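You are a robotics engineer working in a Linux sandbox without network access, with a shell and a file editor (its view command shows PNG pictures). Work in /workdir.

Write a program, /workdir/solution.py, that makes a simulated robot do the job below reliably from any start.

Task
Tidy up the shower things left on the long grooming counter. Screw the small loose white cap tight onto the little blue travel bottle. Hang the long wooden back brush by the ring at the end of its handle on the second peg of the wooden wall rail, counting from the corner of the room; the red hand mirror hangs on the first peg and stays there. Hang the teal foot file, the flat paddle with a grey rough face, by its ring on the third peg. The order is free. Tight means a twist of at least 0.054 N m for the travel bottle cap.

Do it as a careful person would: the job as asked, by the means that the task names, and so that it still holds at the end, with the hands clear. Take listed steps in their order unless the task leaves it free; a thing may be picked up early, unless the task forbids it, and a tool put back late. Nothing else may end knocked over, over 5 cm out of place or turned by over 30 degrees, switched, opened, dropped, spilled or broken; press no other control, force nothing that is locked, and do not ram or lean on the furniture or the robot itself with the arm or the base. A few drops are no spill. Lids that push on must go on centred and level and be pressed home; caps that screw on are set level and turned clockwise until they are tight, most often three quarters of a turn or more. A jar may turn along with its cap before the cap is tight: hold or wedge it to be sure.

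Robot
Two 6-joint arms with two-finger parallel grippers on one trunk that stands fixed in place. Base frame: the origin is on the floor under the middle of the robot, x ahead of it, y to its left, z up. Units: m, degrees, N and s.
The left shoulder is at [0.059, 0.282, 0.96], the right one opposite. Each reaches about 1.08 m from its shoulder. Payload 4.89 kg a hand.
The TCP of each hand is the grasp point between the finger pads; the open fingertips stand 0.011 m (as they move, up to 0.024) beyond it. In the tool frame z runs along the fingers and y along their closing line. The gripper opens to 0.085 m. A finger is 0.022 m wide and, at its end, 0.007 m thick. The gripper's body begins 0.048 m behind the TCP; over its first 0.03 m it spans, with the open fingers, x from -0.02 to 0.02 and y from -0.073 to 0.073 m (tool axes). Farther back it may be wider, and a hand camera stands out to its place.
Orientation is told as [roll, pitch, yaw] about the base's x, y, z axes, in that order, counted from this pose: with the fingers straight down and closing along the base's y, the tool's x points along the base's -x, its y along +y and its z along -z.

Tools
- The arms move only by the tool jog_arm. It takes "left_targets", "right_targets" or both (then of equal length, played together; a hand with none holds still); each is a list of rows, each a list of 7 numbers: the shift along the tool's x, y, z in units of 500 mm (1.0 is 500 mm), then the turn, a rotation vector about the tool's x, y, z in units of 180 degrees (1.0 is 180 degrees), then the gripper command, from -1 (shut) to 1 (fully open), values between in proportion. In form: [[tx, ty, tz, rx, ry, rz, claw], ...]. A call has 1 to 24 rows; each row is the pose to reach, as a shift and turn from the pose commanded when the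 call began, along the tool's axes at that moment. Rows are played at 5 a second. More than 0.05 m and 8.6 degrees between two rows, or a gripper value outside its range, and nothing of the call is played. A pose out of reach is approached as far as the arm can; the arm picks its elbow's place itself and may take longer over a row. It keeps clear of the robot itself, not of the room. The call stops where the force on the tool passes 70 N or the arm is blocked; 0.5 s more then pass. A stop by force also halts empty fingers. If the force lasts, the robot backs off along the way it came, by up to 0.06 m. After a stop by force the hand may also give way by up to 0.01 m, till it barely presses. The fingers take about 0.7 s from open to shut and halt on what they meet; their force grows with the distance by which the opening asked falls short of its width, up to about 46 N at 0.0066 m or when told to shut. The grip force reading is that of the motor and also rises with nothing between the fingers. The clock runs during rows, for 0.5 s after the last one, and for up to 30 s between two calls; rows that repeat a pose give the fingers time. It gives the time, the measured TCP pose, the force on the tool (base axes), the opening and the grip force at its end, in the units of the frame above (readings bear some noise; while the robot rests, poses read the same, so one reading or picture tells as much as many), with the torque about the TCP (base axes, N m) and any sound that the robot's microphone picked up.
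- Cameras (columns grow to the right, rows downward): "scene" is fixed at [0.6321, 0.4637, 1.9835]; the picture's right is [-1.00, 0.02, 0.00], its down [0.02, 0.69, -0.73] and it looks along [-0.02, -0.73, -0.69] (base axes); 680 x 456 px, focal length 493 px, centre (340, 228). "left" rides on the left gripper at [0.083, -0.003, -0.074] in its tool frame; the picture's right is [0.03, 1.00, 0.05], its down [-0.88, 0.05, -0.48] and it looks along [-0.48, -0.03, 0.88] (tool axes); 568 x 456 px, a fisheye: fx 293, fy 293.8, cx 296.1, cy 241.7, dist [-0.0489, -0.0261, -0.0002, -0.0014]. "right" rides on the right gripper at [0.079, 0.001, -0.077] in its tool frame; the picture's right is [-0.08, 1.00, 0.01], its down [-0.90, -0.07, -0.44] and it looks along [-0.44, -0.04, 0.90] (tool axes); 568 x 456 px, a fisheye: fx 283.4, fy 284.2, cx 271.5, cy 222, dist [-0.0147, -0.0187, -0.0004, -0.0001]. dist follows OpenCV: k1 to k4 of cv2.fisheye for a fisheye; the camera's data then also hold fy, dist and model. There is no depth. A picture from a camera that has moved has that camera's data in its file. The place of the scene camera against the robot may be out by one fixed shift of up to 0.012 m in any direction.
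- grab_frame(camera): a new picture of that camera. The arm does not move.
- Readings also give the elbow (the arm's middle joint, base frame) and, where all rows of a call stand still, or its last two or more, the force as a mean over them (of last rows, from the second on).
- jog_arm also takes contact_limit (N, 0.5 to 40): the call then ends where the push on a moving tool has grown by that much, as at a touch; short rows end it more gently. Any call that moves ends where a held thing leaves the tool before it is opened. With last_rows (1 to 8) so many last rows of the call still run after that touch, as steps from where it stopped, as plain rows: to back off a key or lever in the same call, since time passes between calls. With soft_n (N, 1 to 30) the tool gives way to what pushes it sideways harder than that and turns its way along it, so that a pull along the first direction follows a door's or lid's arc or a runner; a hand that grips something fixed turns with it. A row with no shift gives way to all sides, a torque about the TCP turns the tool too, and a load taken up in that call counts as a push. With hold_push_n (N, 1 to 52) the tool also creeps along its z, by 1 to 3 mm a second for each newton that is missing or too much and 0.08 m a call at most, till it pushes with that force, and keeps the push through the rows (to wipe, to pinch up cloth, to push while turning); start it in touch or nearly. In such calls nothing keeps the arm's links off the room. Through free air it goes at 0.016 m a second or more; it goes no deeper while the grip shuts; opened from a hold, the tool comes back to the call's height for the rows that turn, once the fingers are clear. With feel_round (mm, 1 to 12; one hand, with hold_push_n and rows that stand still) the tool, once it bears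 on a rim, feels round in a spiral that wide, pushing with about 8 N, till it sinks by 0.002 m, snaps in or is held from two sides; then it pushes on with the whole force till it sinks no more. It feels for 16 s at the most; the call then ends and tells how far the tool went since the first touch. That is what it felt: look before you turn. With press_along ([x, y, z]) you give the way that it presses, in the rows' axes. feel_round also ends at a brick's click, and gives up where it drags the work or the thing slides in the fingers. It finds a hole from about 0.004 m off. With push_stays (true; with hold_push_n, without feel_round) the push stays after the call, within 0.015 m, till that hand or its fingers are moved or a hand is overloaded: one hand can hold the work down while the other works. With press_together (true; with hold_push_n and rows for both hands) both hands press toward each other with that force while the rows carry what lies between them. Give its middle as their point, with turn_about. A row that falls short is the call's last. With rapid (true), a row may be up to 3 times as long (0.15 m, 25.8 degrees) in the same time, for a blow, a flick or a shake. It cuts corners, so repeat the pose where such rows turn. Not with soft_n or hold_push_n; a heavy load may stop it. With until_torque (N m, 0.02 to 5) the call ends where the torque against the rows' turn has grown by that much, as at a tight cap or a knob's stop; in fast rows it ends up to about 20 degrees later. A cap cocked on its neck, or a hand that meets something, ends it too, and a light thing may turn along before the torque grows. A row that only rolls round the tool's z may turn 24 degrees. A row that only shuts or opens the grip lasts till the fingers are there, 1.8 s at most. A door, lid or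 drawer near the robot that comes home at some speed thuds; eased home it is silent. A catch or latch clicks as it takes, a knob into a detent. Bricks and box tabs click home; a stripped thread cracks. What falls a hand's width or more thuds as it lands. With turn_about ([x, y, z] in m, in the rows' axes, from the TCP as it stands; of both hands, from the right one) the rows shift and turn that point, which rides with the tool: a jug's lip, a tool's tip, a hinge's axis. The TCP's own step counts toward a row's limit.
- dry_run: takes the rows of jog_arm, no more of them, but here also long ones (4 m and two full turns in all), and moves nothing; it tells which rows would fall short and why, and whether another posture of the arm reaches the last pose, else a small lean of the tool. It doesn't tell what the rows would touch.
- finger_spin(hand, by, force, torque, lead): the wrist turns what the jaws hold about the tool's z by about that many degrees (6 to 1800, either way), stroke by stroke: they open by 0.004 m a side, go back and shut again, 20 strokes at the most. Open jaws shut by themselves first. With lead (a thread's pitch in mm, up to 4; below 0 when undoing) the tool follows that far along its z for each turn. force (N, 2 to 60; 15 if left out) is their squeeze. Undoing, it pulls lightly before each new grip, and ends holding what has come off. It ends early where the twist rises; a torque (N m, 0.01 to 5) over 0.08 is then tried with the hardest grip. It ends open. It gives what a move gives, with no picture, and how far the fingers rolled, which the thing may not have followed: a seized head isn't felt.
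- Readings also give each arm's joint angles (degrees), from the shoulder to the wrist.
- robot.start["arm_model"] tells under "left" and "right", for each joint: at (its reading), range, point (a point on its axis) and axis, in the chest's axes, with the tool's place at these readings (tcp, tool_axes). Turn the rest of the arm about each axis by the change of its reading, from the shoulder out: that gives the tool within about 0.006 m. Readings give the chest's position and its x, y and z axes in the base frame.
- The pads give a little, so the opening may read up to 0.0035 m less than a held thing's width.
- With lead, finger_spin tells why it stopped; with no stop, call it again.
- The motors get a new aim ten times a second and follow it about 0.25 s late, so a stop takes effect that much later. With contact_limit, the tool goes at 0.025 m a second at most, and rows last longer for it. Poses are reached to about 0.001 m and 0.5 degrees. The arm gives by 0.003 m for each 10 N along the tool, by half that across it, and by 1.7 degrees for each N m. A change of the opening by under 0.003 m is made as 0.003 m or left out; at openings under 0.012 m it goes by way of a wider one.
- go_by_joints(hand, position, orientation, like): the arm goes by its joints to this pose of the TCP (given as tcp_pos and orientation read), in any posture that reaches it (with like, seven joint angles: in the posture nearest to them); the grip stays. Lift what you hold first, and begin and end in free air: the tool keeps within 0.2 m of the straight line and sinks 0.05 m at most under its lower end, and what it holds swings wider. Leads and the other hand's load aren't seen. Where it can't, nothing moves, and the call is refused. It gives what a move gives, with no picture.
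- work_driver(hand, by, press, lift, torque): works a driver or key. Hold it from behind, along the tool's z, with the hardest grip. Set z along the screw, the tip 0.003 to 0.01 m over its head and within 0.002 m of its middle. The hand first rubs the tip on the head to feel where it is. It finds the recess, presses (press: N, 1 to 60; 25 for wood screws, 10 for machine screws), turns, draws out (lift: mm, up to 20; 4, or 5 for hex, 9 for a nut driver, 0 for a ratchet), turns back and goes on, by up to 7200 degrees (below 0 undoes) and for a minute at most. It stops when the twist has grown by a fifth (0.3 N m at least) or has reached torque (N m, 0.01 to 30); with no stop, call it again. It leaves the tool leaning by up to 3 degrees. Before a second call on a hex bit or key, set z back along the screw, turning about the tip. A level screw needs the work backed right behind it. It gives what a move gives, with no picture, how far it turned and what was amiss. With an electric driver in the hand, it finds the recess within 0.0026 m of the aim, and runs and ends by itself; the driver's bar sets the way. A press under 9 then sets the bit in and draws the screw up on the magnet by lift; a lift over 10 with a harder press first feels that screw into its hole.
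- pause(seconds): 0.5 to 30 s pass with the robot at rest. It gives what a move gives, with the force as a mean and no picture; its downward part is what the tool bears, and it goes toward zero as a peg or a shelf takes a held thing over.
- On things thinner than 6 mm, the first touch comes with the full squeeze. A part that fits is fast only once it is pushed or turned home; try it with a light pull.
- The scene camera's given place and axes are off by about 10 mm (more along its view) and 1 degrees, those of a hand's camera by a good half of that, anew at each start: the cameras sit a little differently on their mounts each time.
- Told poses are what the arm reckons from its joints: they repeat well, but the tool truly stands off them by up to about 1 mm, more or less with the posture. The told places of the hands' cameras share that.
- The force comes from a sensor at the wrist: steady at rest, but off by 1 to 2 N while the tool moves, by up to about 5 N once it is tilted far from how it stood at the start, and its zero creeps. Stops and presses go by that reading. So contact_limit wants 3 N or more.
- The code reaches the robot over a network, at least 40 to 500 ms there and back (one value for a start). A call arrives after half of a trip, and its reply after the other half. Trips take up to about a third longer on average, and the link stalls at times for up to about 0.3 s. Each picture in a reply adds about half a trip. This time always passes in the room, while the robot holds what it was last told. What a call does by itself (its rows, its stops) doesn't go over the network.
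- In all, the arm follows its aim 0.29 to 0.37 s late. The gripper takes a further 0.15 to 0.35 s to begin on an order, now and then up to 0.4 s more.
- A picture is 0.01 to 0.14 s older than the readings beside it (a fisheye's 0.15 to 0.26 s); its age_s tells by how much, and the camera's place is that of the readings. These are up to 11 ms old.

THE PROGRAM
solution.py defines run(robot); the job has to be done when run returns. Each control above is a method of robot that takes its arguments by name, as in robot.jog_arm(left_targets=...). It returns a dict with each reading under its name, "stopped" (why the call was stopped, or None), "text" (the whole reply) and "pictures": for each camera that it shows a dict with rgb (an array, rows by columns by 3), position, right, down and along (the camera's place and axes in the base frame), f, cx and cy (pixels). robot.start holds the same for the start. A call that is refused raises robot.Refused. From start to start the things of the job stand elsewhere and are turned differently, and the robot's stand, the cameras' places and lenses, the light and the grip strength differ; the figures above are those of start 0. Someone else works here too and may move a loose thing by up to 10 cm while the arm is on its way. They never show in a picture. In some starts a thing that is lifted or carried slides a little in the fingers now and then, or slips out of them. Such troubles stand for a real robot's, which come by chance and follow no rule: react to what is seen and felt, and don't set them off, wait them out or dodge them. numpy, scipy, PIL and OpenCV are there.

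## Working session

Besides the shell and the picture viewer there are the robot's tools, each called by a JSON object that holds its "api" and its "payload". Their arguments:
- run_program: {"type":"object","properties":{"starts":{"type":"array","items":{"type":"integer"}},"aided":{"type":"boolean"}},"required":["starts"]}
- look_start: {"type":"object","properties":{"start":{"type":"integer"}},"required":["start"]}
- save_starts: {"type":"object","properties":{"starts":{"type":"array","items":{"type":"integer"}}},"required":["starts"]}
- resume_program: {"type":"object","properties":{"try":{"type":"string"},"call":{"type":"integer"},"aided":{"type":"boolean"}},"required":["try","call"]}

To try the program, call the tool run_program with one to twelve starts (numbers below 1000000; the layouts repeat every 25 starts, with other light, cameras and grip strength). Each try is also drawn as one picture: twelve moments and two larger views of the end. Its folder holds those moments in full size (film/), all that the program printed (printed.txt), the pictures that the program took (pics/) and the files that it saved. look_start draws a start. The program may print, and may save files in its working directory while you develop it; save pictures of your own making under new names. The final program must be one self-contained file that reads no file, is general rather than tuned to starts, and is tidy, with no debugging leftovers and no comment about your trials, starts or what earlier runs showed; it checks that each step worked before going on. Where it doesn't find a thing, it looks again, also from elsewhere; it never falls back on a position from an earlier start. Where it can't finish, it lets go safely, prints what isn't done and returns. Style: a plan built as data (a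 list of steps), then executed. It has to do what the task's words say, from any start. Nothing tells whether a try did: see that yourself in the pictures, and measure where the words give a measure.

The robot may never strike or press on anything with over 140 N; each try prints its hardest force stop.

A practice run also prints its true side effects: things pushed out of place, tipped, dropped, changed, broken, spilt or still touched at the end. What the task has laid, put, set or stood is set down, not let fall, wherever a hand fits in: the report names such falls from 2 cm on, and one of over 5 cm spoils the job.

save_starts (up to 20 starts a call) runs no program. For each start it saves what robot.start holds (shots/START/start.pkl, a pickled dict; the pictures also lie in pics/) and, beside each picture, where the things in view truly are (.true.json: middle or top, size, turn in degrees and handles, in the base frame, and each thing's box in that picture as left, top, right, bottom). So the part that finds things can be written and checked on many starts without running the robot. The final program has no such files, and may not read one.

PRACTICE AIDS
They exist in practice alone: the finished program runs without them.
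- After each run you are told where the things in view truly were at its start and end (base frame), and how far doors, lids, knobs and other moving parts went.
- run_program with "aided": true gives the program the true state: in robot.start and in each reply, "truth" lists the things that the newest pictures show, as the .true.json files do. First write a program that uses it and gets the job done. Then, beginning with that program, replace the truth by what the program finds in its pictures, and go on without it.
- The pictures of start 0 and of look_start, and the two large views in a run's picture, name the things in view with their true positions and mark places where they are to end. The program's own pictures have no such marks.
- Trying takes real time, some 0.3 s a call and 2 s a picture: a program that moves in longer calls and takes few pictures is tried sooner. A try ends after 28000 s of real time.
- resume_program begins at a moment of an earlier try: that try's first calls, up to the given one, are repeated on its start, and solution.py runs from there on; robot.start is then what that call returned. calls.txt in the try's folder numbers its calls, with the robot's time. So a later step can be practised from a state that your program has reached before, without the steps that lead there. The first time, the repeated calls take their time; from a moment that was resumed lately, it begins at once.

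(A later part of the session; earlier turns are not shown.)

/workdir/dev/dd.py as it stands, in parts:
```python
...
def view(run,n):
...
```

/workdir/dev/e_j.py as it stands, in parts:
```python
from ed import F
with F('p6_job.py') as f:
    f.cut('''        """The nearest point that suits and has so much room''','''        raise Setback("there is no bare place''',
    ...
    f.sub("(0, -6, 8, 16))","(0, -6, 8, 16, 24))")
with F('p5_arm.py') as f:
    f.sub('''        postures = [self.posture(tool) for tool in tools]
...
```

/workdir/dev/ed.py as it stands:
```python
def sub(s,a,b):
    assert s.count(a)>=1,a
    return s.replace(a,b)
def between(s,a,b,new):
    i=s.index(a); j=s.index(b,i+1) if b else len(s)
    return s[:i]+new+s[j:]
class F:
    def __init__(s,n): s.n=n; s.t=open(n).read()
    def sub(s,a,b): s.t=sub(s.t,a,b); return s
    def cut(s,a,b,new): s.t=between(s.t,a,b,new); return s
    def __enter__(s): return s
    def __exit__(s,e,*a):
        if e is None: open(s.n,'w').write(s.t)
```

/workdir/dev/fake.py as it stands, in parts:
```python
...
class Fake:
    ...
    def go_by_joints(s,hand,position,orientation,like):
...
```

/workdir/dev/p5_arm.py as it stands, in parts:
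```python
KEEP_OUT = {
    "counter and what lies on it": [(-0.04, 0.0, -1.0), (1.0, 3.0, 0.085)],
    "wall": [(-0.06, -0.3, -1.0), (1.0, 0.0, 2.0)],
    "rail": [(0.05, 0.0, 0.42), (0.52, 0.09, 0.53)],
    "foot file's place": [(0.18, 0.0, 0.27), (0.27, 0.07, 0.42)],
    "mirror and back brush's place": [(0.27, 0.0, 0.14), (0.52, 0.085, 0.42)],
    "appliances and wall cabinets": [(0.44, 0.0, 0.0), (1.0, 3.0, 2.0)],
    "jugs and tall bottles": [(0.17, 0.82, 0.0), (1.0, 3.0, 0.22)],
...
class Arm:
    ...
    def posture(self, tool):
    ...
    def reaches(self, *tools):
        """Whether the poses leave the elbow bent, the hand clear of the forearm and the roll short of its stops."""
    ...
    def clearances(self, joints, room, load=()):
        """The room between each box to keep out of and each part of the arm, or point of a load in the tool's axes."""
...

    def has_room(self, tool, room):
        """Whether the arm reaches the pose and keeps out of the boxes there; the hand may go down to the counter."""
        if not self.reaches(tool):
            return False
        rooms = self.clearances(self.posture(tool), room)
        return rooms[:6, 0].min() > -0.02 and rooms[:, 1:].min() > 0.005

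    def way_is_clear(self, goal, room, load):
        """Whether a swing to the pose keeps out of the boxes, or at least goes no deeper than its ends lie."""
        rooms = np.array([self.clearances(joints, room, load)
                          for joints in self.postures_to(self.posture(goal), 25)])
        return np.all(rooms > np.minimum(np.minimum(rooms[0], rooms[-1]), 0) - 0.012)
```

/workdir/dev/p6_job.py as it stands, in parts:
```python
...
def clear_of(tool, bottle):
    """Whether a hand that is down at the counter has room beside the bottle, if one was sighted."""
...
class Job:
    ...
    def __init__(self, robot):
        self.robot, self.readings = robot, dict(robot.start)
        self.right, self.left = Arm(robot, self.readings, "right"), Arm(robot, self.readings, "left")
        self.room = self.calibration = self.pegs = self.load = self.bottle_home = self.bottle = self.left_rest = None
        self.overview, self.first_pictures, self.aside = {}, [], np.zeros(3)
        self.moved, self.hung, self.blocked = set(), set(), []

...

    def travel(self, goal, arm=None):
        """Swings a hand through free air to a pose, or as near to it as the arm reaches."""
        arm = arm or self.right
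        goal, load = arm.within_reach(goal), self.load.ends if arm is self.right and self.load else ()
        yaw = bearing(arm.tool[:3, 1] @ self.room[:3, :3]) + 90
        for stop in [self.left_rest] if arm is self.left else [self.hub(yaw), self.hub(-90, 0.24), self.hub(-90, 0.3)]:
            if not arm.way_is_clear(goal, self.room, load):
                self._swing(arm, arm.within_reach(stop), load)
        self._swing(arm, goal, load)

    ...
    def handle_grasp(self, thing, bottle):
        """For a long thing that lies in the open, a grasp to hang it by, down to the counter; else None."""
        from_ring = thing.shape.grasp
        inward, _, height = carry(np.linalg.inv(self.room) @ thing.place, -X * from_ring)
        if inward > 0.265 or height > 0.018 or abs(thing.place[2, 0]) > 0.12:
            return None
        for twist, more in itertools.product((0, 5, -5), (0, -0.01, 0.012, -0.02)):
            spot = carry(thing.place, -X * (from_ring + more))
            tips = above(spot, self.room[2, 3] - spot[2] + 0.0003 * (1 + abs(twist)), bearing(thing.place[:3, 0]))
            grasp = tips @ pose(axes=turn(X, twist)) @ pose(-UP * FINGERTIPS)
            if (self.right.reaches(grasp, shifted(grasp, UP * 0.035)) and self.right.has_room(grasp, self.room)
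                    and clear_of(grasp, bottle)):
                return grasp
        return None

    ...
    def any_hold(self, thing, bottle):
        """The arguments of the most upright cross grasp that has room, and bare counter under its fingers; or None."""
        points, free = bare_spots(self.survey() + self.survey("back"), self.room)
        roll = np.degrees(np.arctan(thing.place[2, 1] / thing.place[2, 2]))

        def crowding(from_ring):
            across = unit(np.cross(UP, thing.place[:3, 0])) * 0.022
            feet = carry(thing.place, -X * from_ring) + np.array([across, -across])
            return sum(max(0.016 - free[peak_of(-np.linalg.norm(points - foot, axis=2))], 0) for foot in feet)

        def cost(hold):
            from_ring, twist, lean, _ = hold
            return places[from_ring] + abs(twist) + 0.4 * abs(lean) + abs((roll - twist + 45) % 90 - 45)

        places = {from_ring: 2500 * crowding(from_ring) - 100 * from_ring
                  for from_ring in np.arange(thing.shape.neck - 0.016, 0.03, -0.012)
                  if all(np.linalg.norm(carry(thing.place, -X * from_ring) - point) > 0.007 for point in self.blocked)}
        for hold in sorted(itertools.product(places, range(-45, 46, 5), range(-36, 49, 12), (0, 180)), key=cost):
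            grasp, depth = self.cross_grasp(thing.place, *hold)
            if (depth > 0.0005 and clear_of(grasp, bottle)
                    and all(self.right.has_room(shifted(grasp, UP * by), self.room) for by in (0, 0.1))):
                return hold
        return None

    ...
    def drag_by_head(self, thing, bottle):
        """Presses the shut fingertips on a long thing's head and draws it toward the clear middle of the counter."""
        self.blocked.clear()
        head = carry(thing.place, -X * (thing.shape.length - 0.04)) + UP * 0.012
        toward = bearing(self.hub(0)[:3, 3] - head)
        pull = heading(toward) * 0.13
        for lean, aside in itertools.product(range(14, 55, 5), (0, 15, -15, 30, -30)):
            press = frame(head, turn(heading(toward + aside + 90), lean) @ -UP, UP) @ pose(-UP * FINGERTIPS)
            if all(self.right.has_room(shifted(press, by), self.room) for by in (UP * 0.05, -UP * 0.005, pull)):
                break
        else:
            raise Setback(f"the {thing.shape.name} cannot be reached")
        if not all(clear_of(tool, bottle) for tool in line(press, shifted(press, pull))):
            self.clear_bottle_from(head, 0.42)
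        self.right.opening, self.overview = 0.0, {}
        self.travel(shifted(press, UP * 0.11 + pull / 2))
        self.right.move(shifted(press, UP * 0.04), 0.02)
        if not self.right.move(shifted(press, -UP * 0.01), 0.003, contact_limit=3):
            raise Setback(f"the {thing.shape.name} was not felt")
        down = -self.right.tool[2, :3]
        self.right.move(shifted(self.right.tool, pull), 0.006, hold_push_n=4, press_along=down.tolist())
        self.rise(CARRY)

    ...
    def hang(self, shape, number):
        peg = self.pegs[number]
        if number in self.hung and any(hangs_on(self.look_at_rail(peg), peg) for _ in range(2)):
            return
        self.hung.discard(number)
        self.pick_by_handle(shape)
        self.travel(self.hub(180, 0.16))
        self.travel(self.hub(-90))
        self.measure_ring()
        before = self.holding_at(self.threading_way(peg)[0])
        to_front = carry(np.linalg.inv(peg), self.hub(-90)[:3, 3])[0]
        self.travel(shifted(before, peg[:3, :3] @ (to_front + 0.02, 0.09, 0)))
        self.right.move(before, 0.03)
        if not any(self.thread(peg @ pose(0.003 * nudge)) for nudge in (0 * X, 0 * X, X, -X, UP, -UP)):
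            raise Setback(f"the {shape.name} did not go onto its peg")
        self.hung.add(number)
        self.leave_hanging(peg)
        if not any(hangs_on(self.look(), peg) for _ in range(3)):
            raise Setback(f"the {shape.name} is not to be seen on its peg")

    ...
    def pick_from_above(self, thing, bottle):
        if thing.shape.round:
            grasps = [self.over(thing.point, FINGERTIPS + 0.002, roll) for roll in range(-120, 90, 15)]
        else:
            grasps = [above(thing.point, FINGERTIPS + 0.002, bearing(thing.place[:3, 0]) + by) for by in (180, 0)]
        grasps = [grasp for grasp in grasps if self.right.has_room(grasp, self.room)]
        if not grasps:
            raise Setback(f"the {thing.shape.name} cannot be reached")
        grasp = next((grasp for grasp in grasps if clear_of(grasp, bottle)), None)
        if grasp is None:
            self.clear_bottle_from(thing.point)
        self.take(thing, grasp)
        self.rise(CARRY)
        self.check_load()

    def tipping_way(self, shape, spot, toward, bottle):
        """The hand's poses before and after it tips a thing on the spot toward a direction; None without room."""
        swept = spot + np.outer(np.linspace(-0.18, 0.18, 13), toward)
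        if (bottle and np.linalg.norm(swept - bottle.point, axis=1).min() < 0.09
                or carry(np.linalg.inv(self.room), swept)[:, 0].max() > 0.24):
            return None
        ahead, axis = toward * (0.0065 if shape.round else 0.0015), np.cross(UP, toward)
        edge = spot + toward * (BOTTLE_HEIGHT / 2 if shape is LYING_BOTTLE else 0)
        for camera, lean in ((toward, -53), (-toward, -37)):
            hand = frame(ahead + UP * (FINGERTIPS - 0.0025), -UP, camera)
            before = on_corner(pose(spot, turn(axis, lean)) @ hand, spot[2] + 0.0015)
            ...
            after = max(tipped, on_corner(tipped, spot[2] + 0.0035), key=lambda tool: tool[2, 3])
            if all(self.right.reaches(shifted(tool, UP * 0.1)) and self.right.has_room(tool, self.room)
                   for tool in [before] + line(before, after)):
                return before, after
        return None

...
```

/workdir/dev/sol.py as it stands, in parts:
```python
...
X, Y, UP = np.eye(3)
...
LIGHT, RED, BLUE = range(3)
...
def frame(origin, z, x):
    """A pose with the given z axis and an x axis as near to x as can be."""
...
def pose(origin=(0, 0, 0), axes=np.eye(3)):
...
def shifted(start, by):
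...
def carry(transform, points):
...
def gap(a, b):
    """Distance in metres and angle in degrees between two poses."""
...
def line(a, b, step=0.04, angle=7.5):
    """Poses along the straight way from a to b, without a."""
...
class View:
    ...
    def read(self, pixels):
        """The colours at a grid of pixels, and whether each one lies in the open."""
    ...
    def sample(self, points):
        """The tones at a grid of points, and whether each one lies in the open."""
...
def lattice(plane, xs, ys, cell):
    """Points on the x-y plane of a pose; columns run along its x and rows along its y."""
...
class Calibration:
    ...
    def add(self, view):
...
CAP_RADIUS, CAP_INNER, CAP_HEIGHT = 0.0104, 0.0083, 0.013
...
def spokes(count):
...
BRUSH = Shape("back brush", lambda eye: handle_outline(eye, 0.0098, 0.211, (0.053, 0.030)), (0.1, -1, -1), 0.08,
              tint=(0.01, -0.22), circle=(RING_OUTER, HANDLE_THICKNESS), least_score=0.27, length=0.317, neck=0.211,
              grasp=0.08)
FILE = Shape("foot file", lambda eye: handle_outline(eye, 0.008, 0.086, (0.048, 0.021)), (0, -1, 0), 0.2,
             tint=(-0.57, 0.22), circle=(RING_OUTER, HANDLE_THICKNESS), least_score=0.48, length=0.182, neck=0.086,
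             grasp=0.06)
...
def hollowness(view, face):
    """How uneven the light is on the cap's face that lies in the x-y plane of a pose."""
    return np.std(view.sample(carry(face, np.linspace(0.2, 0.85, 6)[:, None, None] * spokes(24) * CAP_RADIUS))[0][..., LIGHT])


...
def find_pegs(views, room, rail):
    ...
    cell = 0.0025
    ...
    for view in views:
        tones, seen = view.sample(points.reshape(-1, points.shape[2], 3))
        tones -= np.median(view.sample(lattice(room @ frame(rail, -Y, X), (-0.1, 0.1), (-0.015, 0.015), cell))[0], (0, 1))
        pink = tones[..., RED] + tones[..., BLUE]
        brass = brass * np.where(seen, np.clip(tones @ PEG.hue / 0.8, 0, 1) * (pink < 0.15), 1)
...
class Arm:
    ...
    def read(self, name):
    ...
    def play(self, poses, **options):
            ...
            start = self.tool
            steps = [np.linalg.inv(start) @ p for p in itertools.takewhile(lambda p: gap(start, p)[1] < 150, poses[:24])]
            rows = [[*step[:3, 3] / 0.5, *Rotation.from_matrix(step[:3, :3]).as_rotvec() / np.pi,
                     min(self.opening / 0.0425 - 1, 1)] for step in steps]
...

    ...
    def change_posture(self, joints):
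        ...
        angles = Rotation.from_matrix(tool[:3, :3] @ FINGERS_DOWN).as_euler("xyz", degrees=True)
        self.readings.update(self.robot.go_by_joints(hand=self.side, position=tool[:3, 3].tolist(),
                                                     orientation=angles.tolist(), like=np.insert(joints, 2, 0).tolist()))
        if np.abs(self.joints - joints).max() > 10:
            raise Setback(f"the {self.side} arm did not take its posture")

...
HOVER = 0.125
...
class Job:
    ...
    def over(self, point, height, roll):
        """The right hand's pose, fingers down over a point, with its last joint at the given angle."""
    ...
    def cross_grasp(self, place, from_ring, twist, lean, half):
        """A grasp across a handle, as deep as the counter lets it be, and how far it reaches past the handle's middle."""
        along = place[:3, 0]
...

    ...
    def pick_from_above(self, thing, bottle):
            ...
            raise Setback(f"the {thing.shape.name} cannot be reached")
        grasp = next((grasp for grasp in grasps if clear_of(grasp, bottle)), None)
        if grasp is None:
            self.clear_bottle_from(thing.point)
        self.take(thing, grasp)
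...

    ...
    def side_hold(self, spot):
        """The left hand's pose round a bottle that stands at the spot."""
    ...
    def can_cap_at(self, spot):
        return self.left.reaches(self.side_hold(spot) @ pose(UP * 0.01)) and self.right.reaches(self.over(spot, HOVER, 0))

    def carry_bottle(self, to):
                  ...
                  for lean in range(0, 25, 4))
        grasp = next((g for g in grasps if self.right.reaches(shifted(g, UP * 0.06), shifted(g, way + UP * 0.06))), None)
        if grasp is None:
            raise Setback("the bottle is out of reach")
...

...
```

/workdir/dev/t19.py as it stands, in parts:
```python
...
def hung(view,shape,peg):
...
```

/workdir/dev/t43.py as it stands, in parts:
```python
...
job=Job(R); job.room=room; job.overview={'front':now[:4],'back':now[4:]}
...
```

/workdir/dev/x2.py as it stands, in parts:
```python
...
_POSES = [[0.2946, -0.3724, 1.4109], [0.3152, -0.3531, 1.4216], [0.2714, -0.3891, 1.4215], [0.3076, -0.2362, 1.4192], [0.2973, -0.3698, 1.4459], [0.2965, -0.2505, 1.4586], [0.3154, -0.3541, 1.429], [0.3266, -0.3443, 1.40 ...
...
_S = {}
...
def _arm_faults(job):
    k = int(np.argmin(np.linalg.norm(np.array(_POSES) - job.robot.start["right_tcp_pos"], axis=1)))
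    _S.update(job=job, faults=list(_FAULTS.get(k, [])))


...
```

```bash
cd /workdir/dev; cat > e_k.py <<'E'
from ed import F
with F('p5_arm.py') as f:
    f.cut('''    "foot file's place"''','''    "appliances and''','''    "mirror": [(0.37, 0.0, 0.25), (0.52, 0.075, 0.42)],
    BRUSH.name: [(0.27, 0.0, 0.14), (0.38, 0.085, 0.42)],
    FILE.name: [(0.18, 0.0, 0.27), (0.27, 0.07, 0.42)],
''')
    f.cut('    def has_room(self','    def way_is_clear','''    def has_room(self, tool, room, absent=()):
        """Whether the arm reaches the pose and keeps out of the boxes there; the hand may go down to the counter."""
        if not self.reaches(tool):
            return False
        rooms = self.clearances(self.posture(tool), room)[:, [name not in absent for name in KEEP_OUT]]
        return rooms[:6, 0].min() > -0.02 and rooms[:, 1:].min() > 0.005

''')
with F('p6_job.py') as f:
    f.sub("self.moved, self.hung, self.blocked = set(), set(), []","self.moved, self.unhung, self.blocked = set(), {BRUSH.name, FILE.name}, []")
    f.sub('''        if number in self.hung and any(''','''        if shape.name not in self.unhung and any(''')
    f.sub("self.hung.discard(number)","self.unhung.add(shape.name)")
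    f.sub("self.hung.add(number)","self.unhung.remove(shape.name)")
    f.sub('''    def travel(self, goal''','''    def has_room(self, *tools):
        return all(self.right.has_room(tool, self.room, self.unhung) for tool in tools) and self.right.reaches(*tools)

    def travel(self, goal''')
    f.sub('''            if (self.right.reaches(grasp, shifted(grasp, UP * 0.035)) and self.right.has_room(grasp, self.room)
                    and clear_of(grasp, bottle)):
''','''            if clear_of(grasp, bottle) and self.has_room(grasp, shifted(grasp, UP * 0.035)):
''')
    f.sub('''            if (depth > 0.0005 and clear_of(grasp, bottle)
                    and all(self.right.has_room(shifted(grasp, UP * by), self.room) for by in (0, 0.1))):
''','''            if depth > 0.0005 and clear_of(grasp, bottle) and self.has_room(grasp, shifted(grasp, UP * 0.1)):
''')
    f.sub("if all(self.right.has_room(shifted(press, by), self.room) for by in (UP * 0.05, -UP * 0.005, pull)):",
          "if self.has_room(*(shifted(press, by) for by in (UP * 0.05, -UP * 0.005, pull))):")
    f.sub("grasps = [grasp for grasp in grasps if self.right.has_room(grasp, self.room)]","grasps = list(filter(self.has_room, grasps))")
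    f.sub('''            if all(self.right.reaches(shifted(tool, UP * 0.1)) and self.right.has_room(tool, self.room)
                   for tool in [before] + line(before, after)):
''','''            way = [before] + line(before, after)
            if all(self.has_room(tool, last, shifted(tool, UP * 0.1)) for last, tool in zip([before] + way, way)):
''')
E
python3 e_k.py; ./mk.sh; python3 t43.py | sed -n 2p; python3 t34.py | cut -c1-150; python3 fake.py 2>&1 | cut -c1-220
```

```text
 [0.326 0.093 0.038]
26 file q5 151 [0.101, 0.072, 0.002, 0.094, 0.004, 0.002, 0.053, 0.221] ['hold [0.07, -15.0, -24.0, 180.0] 0s', '1(33.0, 8.0, 0.0) turn 5', 'All done.
27 brush q5 150 [0.116, 0.113, 0.046, 0.156, 0.071, 0.054, 0.09, 0.221] ['0(19.5, 8.0, 0.0) turn 4', 'All done.']
28 brush q5 149 [0.096, 0.077, 0.005, 0.148, 0.052, 0.008, 0.108, 0.18] ['hold [0.183, 0.0, -24.0, 180.0] 0s', '1(33.0, 8.0, 0.0) turn 5', 'All done.'
28 file q5 150 [0.091, 0.024, 0.004, 0.129, 0.067, -0.004, 0.108, 0.214] ['hold [0.058, 0.0, -24.0, 180.0] 0s', '1(33.0, 8.0, 0.0) turn 5', 'All done.
29 brush q5 150 [0.12, 0.083, 0.007, 0.155, 0.059, 0.015, 0.09, 0.189] ['hold [0.195, 0.0, 0.0, 0.0] 0s', '1(33.0, 8.0, 0.0) turn 5', 'All done.']
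29 file q5 150 [0.035, 0.031, 0.007, 0.165, 0.093, 0.036, 0.09, 0.187] ['hold [0.058, 0.0, -36.0, 180.0] 0s', '1(33.0, 8.0, 0.0) turn 5', 'All done.']
31 brush q5 151 [0.103, 0.005, 0.006, 0.116, 0.044, -0.003, 0.09, 0.221] ['hold [0.171, -20.0, 0.0, 180.0] 0s', '1(31.5, 8.0, 0.0) turn 5', 'All done.
31 file q5 150 [0.04, 0.016, 0.006, 0.166, 0.086, 0.061, 0.09, 0.221] ['hold [0.07, -40.0, 0.0, 0.0] 0s', '1(33.0, 8.0, 0.0) turn 5', 'All done.']
32 brush q5 150 [0.117, 0.053, -0.001, 0.155, 0.062, 0.026, 0.09, 0.222] ['0(30.0, 8.0, 0.0) turn 5', 'All done.']
32 file q5 150 [0.103, 0.016, -0.014, 0.171, 0.087, 0.042, 0.09, 0.074] ['hold [0.07, 0.0, -24.0, 180.0] 0s', '1(28.5, 8.0, 0.0) turn 5', 'All done.']
33 brush q5 149 [0.08, 0.009, 0.008, 0.121, 0.055, -0.016, 0.142, 0.173] ['hold [0.195, -15.0, -24.0, 180.0] 0s', '1(34.5, 8.0, 0.0) turn 5', 'All don
33 file q5 150 [0.114, 0.06, -0.007, 0.147, 0.051, -0.007, 0.114, 0.229] ['hold [0.07, 0.0, -12.0, 180.0] 0s', '1(34.5, 8.0, 0.0) turn 5', 'All done.'
34 brush q5 150 [0.078, 0.005, 0.004, 0.106, 0.038, -0.011, 0.09, 0.221] ['hold [0.195, -30.0, 0.0, 0.0] 1s', '1(31.5, 8.0, 0.0) turn 5', 'All done.']
34 file q5 150 [0.099, 0.068, 0.007, 0.157, 0.078, 0.013, 0.09, 0.221] ['hold [0.058, 0.0, -24.0, 180.0] 0s', '1(31.5, 8.0, 0.0) turn 5', 'All done.']
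35 brush q5 150 [0.106, 0.045, 0.0, 0.119, 0.061, -0.013, 0.09, 0.222] ['hold [0.111, -5.0, -12.0, 180.0] 0s', '1(28.5, 8.0, 0.0) turn 5', 'All done.'
35 file q5 151 [0.118, 0.055, 0.012, 0.176, 0.104, 0.05, 0.075, 0.222] ['0(28.5, 8.0, 0.0) turn 5', 'All done.']
38 brush q5 149 [0.109, 0.063, 0.02, 0.167, 0.074, 0.028, 0.113, 0.222] ['0(28.5, 8.0, 0.0) turn 6', 'All done.']
0 t 363 101 q5 151 apart 0.18 [-0.024, 0.055, -0.005, 0.152, 0.061, 0.031, 0.108, 0.067] ['0(27.0, 8.0, 0.0) turn 5', '1(27.0, 8.0, 0.0) turn 5', 'All done.']
1 t 367 103 q5 150 apart 0.18 [0.049, 0.082, 0.005, 0.154, 0.059, 0.015, 0.09, 0.213] ['0(33.0, 8.0, 0.0) turn 5', '1(33.0, 8.0, 0.0) turn 5', 'All done.']
2 t 369 101 q5 150 apart 0.18 [0.076, 0.118, 0.038, 0.155, 0.072, 0.057, 0.09, 0.213] ['0(18.0, 8.0, 0.0) turn 4', '1(15.0, 8.0, 0.0) turn 6', 'All done.']
3 t 470 133 q5 150 apart 0.18 [-0.024, 0.078, 0.003, 0.152, 0.058, 0.019, 0.119, 0.078] ['0(31.5, 8.0, 0.0) turn 5', '1(31.5, 8.0, 0.0) turn 5', 'carry 0.066', 'All done.']
4 t 469 133 q5 150 apart 0.18 [-0.024, 0.06, -0.005, 0.153, 0.059, 0.023, 0.09, 0.109] ['0(30.0, 8.0, 0.0) turn 5', '1(30.0, 8.0, 0.0) turn 5', 'carry 0.060', 'All done.']
5 t 371 103 q5 151 apart 0.18 [0.059, 0.071, 0.005, 0.176, 0.077, 0.012, 0.152, 0.207] ['0(34.5, 8.0, 8.0) turn 13', '1(30.0, 8.0, 0.0) turn 5', 'All done.']
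6 t 367 103 q5 150 apart 0.18 [0.026, 0.074, 0.002, 0.154, 0.059, 0.019, 0.09, 0.211] ['0(31.5, 8.0, 0.0) turn 5', '1(31.5, 8.0, 0.0) turn 5', 'All done.']
7 t 357 99 q5 151 apart 0.18 [-0.024, 0.056, -0.005, 0.154, 0.062, 0.028, 0.09, 0.049] ['0(28.5, 8.0, 0.0) turn 5', '1(27.0, 8.0, 0.0) turn 5', 'All done.']
8 t 363 102 q5 151 apart 0.18 [0.073, 0.074, 0.006, 0.164, 0.066, 0.009, 0.152, 0.148] ['0(33.0, 8.0, 8.0) turn 13', '1(33.0, 8.0, 0.0) turn 5', 'All done.']
9 t 366 103 q5 150 apart 0.18 [0.02, 0.075, 0.003, 0.154, 0.06, 0.019, 0.09, 0.191] ['0(31.5, 8.0, 0.0) turn 5', '1(31.5, 8.0, 0.0) turn 5', 'All done.']
10 t 363 101 q5 151 apart 0.18 [-0.022, 0.057, -0.004, 0.155, 0.062, 0.028, 0.09, 0.087] ['0(28.5, 8.0, 0.0) turn 5', '1(27.0, 8.0, 0.0) turn 5', 'All done.']
11 t 368 103 q5 150 apart 0.18 [-0.024, 0.074, 0.005, 0.155, 0.058, 0.011, 0.087, 0.049] ['0(34.5, 8.0, 0.0) turn 5', '1(34.5, 8.0, 0.0) turn 5', 'All done.']
12 t 364 101 q5 150 apart 0.18 [0.05, 0.066, 0.002, 0.185, 0.086, 0.018, 0.162, 0.174] ['0(39.0, 12.0, 0.0) turn 8', '1(28.5, 8.0, 0.0) turn 5', 'All done.']
13 t 364 101 q5 151 apart 0.18 [-0.024, 0.067, 0.013, 0.189, 0.093, 0.034, 0.124, 0.031] ['0(30.0, 12.0, 0.0) turn 7', '1(21.0, 8.0, 0.0) turn 4', 'All done.']
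```

```bash
cd /workdir/dev; python3 t43.py | sed -n 4p
python3 - <<'E'
from ed import F
with F('x2.py') as f:
    f.sub("    _S.update(job=job","    k = k if np.linalg.norm(np.array(_POSES[k]) - job.robot.start['right_tcp_pos']) < 0.001 else -1\n    _S.update(job=job")
E
cat inj.sh; grep -o "_FAULTS = .*" ../solution.py; awk 'length>120{print FILENAME":"FNR": "length}' p[0-9]_*.py; python3 -m pyflakes sol.py 2>&1 | head; cat p2_view.py; sed -n 1,60p p3_room.py
```

```text
(np.float64(0.14699999999999996), -20, -12, 180)
#!/bin/bash
# usage: inj.sh 'python dict of faults'
cd /workdir/dev; ./mk.sh; python3 - "$1" <<'Q'
import sys
open('../solution.py','w').write(open('sol.py').read()+open('x2.py').read().replace('@FAULTS@',sys.argv[1])+open('wrap.py').read())
Q
python3 -c "import sys; sys.path.insert(0,'/workdir'); import solution"
_FAULTS = {1:[("back brush","n<0.15 and z>0.3"),("drag",)],3:[("foot file","n<0.15 and z>0.3"),("drag",)],4:[("foot file","n<0.17 and z>0.3","slide"),("back brush","n<0.17 and z>0.3","slide")],8:[("foot file","n<0.15 and z>0.3"),("drag",),("back brush","n<0.17 and z>0.3","slide")],10:[("back brush","n<0.15 and z>0.3"),("drag",),("foot file","n<0.17 and z>0.3","slide")],13:[("back brush","n<0.15 and z>0.3"),("foot file","n<0.15 and z>0.3")]}
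p2_view.py:24: 121
p4_shapes.py:382: 126
p4_shapes.py:407: 122
p5_arm.py:58: 121
p5_arm.py:94: 121
p6_job.py:313: 122
p6_job.py:568: 122
p6_job.py:576: 121
python3.13: No module named pyflakes
def tones_of(rgb):
    """Colours as logarithmic light, redness and blueness."""
    red, green, blue = np.moveaxis(np.log(np.maximum(rgb, 0) + 12), -1, 0)
    return np.stack([(red + green + blue) / 3, red - green, blue - green], axis=-1)


class View:
    """One picture with the geometry of its camera."""

    def __init__(self, picture, mount, tool):
        self.rgb, self.tool = np.ascontiguousarray(picture["rgb"], dtype=np.float32), tool
        self.told = frame(picture["position"], picture["along"], picture["right"])
        self.focal = np.array([picture["f"], picture.get("fy", picture["f"])], float)
        self.centre = np.array([picture["cx"], picture["cy"]], float)
        self.dist = picture["dist"] if picture.get("model") == "fisheye" else None
        self.remount(mount)
        self.open = self._open_pixels(self.project(carry(tool, (0.017, 0, FINGERTIPS)))[1])

    def _open_pixels(self, fingers_from):
        """Where neither the black gripper nor the lens's rim is in the way."""
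        peak = cv2.blur(self.rgb.max(axis=2), (3, 3))
        dark = ndimage.binary_opening(peak < 0.3 * np.percentile(peak, 70), iterations=3)
        rows, columns = np.indices(dark.shape)
        dark &= (rows > fingers_from) | (np.hypot(columns - self.centre[0], rows - self.centre[1]) > 0.8 * self.focal[0])
        labels, _ = ndimage.label(dark)
        outer = np.concatenate([labels[-1], labels[0, :5], labels[0, -5:]])
        hidden = ndimage.binary_dilation(dark & np.isin(labels, outer), iterations=12)
        return ~ndimage.binary_erosion(hidden, iterations=5, border_value=1)

    def remount(self, mount):
        """Corrects the told camera pose by a shift and a rotation vector in its own axes."""
        self.eye = carry(self.told, mount[:3])
        self.axes = self.told[:3, :3] @ Rotation.from_rotvec(mount[3:6]).as_matrix()

    def _stretch(self, angle):
        return 1 + sum(k * angle ** (2 * n + 2) for n, k in enumerate(self.dist))

    def project(self, points):
        local = (np.asarray(points, float) - self.eye) @ self.axes
        if self.dist is None:
            return local[..., :2] / np.maximum(local[..., 2:], 1e-6) * self.focal + self.centre
        radius = np.maximum(np.linalg.norm(local[..., :2], axis=-1, keepdims=True), 1e-9)
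        angle = np.arctan2(radius, local[..., 2:])
        return local[..., :2] / radius * angle * self._stretch(np.minimum(angle, 1.2)) * self.focal + self.centre

    def rays(self, pixels):
        flat = (np.asarray(pixels, float) - self.centre) / self.focal
        if self.dist is not None:
            angle = radius = np.maximum(np.linalg.norm(flat, axis=-1, keepdims=True), 1e-9)
            for _ in range(10):
                angle = np.minimum(radius / self._stretch(np.minimum(angle, 1.2)), 1.5)
            flat = flat / radius * np.tan(angle)
        return unit(np.concatenate([flat, np.ones_like(flat[..., :1])], axis=-1) @ self.axes.T)

    def at_height(self, pixels, height):
        rays = self.rays(pixels)
        return self.eye + rays * (height - self.eye[2]) / np.minimum(rays[..., 2:], -1e-3)

    def read(self, pixels):
        """The colours at a grid of pixels, and whether each one lies in the open."""
        grid = np.asarray(pixels, np.float32)
        rgb = cv2.remap(self.rgb, grid, None, cv2.INTER_CUBIC, borderMode=cv2.BORDER_REPLICATE)
        return rgb, cv2.remap(self.open.astype(np.uint8), grid, None, cv2.INTER_NEAREST) > 0

    def sample(self, points):
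        """The tones at a grid of points, and whether each one lies in the open."""
        rgb, seen = self.read(self.project(points))
        return tones_of(rgb), seen


def lattice(plane, xs, ys, cell):
    """Points on the x-y plane of a pose; columns run along its x and rows along its y."""
    x, y = np.meshgrid(np.arange(*xs, cell), np.arange(*ys, cell))
    return carry(plane, np.dstack([x, y, np.zeros_like(x)]))


def smooth(image, sigma):
    return cv2.GaussianBlur(np.asarray(image, np.float32), (0, 0), sigma)


def peak_of(score):
    return np.unravel_index(np.argmax(score), score.shape)


def tempered(misses):
    """Misses, one to a row, shrunk so that the large ones count for little in a least-squares fit."""
    squares = np.sum(misses ** 2, axis=-1, keepdims=True) + 1e-12
    return (misses * np.sqrt(np.log1p(squares) / squares)).ravel()
def counter_height(first, second):
    """The level at which most of two pictures from above agree."""
    rows, columns = first.open.shape
    pixels = np.dstack(np.meshgrid(np.arange(0, columns, 2.0), np.arange(0, rows, 2.0)))
    rays = first.rays(pixels)
    steep = rays[..., 2] < -0.55

    def grain(tones):
        return tones[..., LIGHT] - smooth(tones[..., LIGHT], 1.5)

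    tones, seen = first.read(pixels)
    ours = grain(tones)
    heights = np.arange(0.70, 1.02, 0.005)
    likeness = []
    for height in heights:
        tones, also = second.sample(first.eye + rays * (height - first.eye[2]) / np.minimum(rays[..., 2:], -0.1))
        theirs = grain(tones)
        spread = np.sqrt(smooth(ours ** 2, 3) * smooth(theirs ** 2, 3)) + 1e-6
        likeness.append(smooth(ours * theirs, 3) / spread * (seen & also & steep))
    votes = np.argmax(likeness, axis=0)[np.max(likeness, axis=0) > 0.6]
    return heights[1 + np.argmax(ndimage.gaussian_filter1d(np.bincount(votes, minlength=len(heights))[1:-1] * 1.0, 1))]


def find_room(views, height, yaws):
    """The room frame, from the corner where the counter meets the yellow wall and the white cabinet front."""
    cell, best = 0.005, (0.0, None)
    below = np.array([*views[0].eye[:2], height])
    for yaw in yaws:
        points = lattice(pose(below, turn(UP, yaw)), (-0.2, 1.1), (-0.9, 0.8), cell)
        front, wall = 0, 0
        for view in views:
            tones, seen = view.sample(points)
            tones = smooth(tones, 1)
            warm = tones[..., RED] - 0.5 * tones[..., BLUE]
            pink = tones[..., RED] + tones[..., BLUE]
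            front += np.clip(np.roll(warm, -1, 1) - np.roll(warm, 2, 1), -0.1, 0.1) * seen
            wall += np.clip(np.roll(pink, -2, 0) - np.roll(pink, 2, 0), -0.2, 0.2) * seen
        front = ndimage.uniform_filter1d(front, 121, axis=0, origin=-60, mode="constant")
        wall = ndimage.uniform_filter1d(wall, 61, axis=1, origin=-30, mode="constant")
        score = np.maximum(front, 0) * np.maximum(wall, 0) / (0.02 * len(views) ** 2)
        if score.max() > best[0]:
            best = score.max(), pose(points[peak_of(score)], turn(UP, yaw))
    if best[0] < 0.12:
        raise Setback("the counter's corner is not to be seen")
    return best[1] @ pose(X * 0.025)


class Calibration:
    """How the hand camera sits on its bracket, found from marks on the counter that several pictures share."""

    def __init__(self, room):
        self.room, self.height, self.doubt = room, room[2, 3], 0.03
        self.mount = np.zeros(6)
        self.views, self.marks, self.pairs = [], [], []

    def add(self, view):
        points = lattice(self.room, (0.02, 0.42), (0.1, 0.9), 0.001)
        tones, seen = view.sample(points)
        light = tones[..., LIGHT] - smooth(tones[..., LIGHT], 20)
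        keys, prints = cv2.SIFT_create(2500, contrastThreshold=0.012).detectAndCompute(
```

```bash
cd /workdir/dev; cat > e_l.py <<'E'
from ed import F
with F('p2_view.py') as f:
    f.sub('''        dark &= (rows > fingers_from) | (np.hypot(columns - self.centre[0], rows - self.centre[1]) > 0.8 * self.focal[0])
''','''        near_rim = np.hypot(columns - self.centre[0], rows - self.centre[1]) > 0.8 * self.focal[0]
        dark &= (rows > fingers_from) | near_rim
''')
with F('p4_shapes.py') as f:
    f.sub('''    return np.std(view.sample(carry(face, np.linspace(0.2, 0.85, 6)[:, None, None] * spokes(24) * CAP_RADIUS))[0][..., LIGHT])
''','''    tones, _ = view.sample(carry(face, np.linspace(0.2, 0.85, 6)[:, None, None] * spokes(24) * CAP_RADIUS))
    return np.std(tones[..., LIGHT])
''')
    f.sub('''        tones -= np.median(view.sample(lattice(room @ frame(rail, -Y, X), (-0.1, 0.1), (-0.015, 0.015), cell))[0], (0, 1))
''','''        wood, _ = view.sample(lattice(room @ frame(rail, -Y, X), (-0.1, 0.1), (-0.015, 0.015), cell))
        tones -= np.median(wood, (0, 1))
''')
with F('p5_arm.py') as f:
    f.sub('''            steps = [np.linalg.inv(start) @ p for p in itertools.takewhile(lambda p: gap(start, p)[1] < 150, poses[:24])]
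''','''            steps = np.linalg.inv(start) @ list(itertools.takewhile(lambda p: gap(start, p)[1] < 150, poses[:24]))
''')
    f.sub('''        self.readings.update(self.robot.go_by_joints(hand=self.side, position=tool[:3, 3].tolist(),
                                                     orientation=angles.tolist(), like=np.insert(joints, 2, 0).tolist()))
''','''        self.readings.update(self.robot.go_by_joints(hand=self.side, like=np.insert(joints, 2, 0).tolist(),
                                                     position=tool[:3, 3].tolist(), orientation=angles.tolist()))
''')
with F('p6_job.py') as f:
    f.sub("A grasp across a handle, as deep as the counter lets it be, and how far it reaches past the handle's middle.","A grasp across a handle, as deep as the counter allows, and how far it reaches past the handle's middle.")
    f.sub('''        return self.left.reaches(self.side_hold(spot) @ pose(UP * 0.01)) and self.right.reaches(self.over(spot, HOVER, 0))
''','''        hold = self.side_hold(spot) @ pose(UP * 0.01)
        return self.left.reaches(hold) and self.right.reaches(self.over(spot, HOVER, 0))
''')
    f.sub('''        grasp = next((g for g in grasps if self.right.reaches(shifted(g, UP * 0.06), shifted(g, way + UP * 0.06))), None)
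''','''        grasp = next((grasp for grasp in grasps
                      if self.right.reaches(shifted(grasp, UP * 0.06), shifted(grasp, way + UP * 0.06))), None)
''')
E
python3 e_l.py; ./mk.sh; awk 'length>120{print FILENAME":"FNR": "length}' sol.py
python3 - <<'E'
import re,ast,collections
s=open('sol.py').read(); t=ast.parse(s)
names=[n.name for n in ast.walk(t) if isinstance(n,(ast.FunctionDef,ast.ClassDef))]+[x.id for n in t.body if isinstance(n,ast.Assign) for tt in n.targets for x in ast.walk(tt) if isinstance(x,ast.Name)]
print([n for n in set(names) if len(re.findall(r'\b'+n+r'\b',s))<2])
for fn in ast.walk(t):
    if isinstance(fn,ast.FunctionDef):
        st={x.id for x in ast.walk(fn) if isinstance(x,ast.Name) and isinstance(x.ctx,ast.Store)}|{a.arg for a in fn.args.args}
        ld={x.id for x in ast.walk(fn) if isinstance(x,ast.Name) and isinstance(x.ctx,ast.Load)}
        u=[n for n in st-ld if not n.startswith('_') and n!='self']
        if u: print(fn.name,u)
E
python3 fake.py 0 3 | cut -c1-200
./inj.sh '{4:[("foot file","n<0.17 and z>0.3","slide")],8:[("back brush","n<0.17 and z>0.3","slide"),("foot file","n<0.17 and z>0.3","slide")],10:[("back brush","n<0.15 and z>0.3"),("foot file","n<0.17 and z>0.3","slide")]}'
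```

```text
[]
0 t 363 101 q5 151 apart 0.18 [-0.024, 0.055, -0.005, 0.152, 0.061, 0.031, 0.108, 0.067] ['0(27.0, 8.0, 0.0) turn 5', '1(27.0, 8.0, 0.0) turn 5', 'All done.']
3 t 470 133 q5 150 apart 0.18 [-0.024, 0.078, 0.003, 0.152, 0.058, 0.019, 0.119, 0.078] ['0(31.5, 8.0, 0.0) turn 5', '1(31.5, 8.0, 0.0) turn 5', 'carry 0.066', 'All done.']
```

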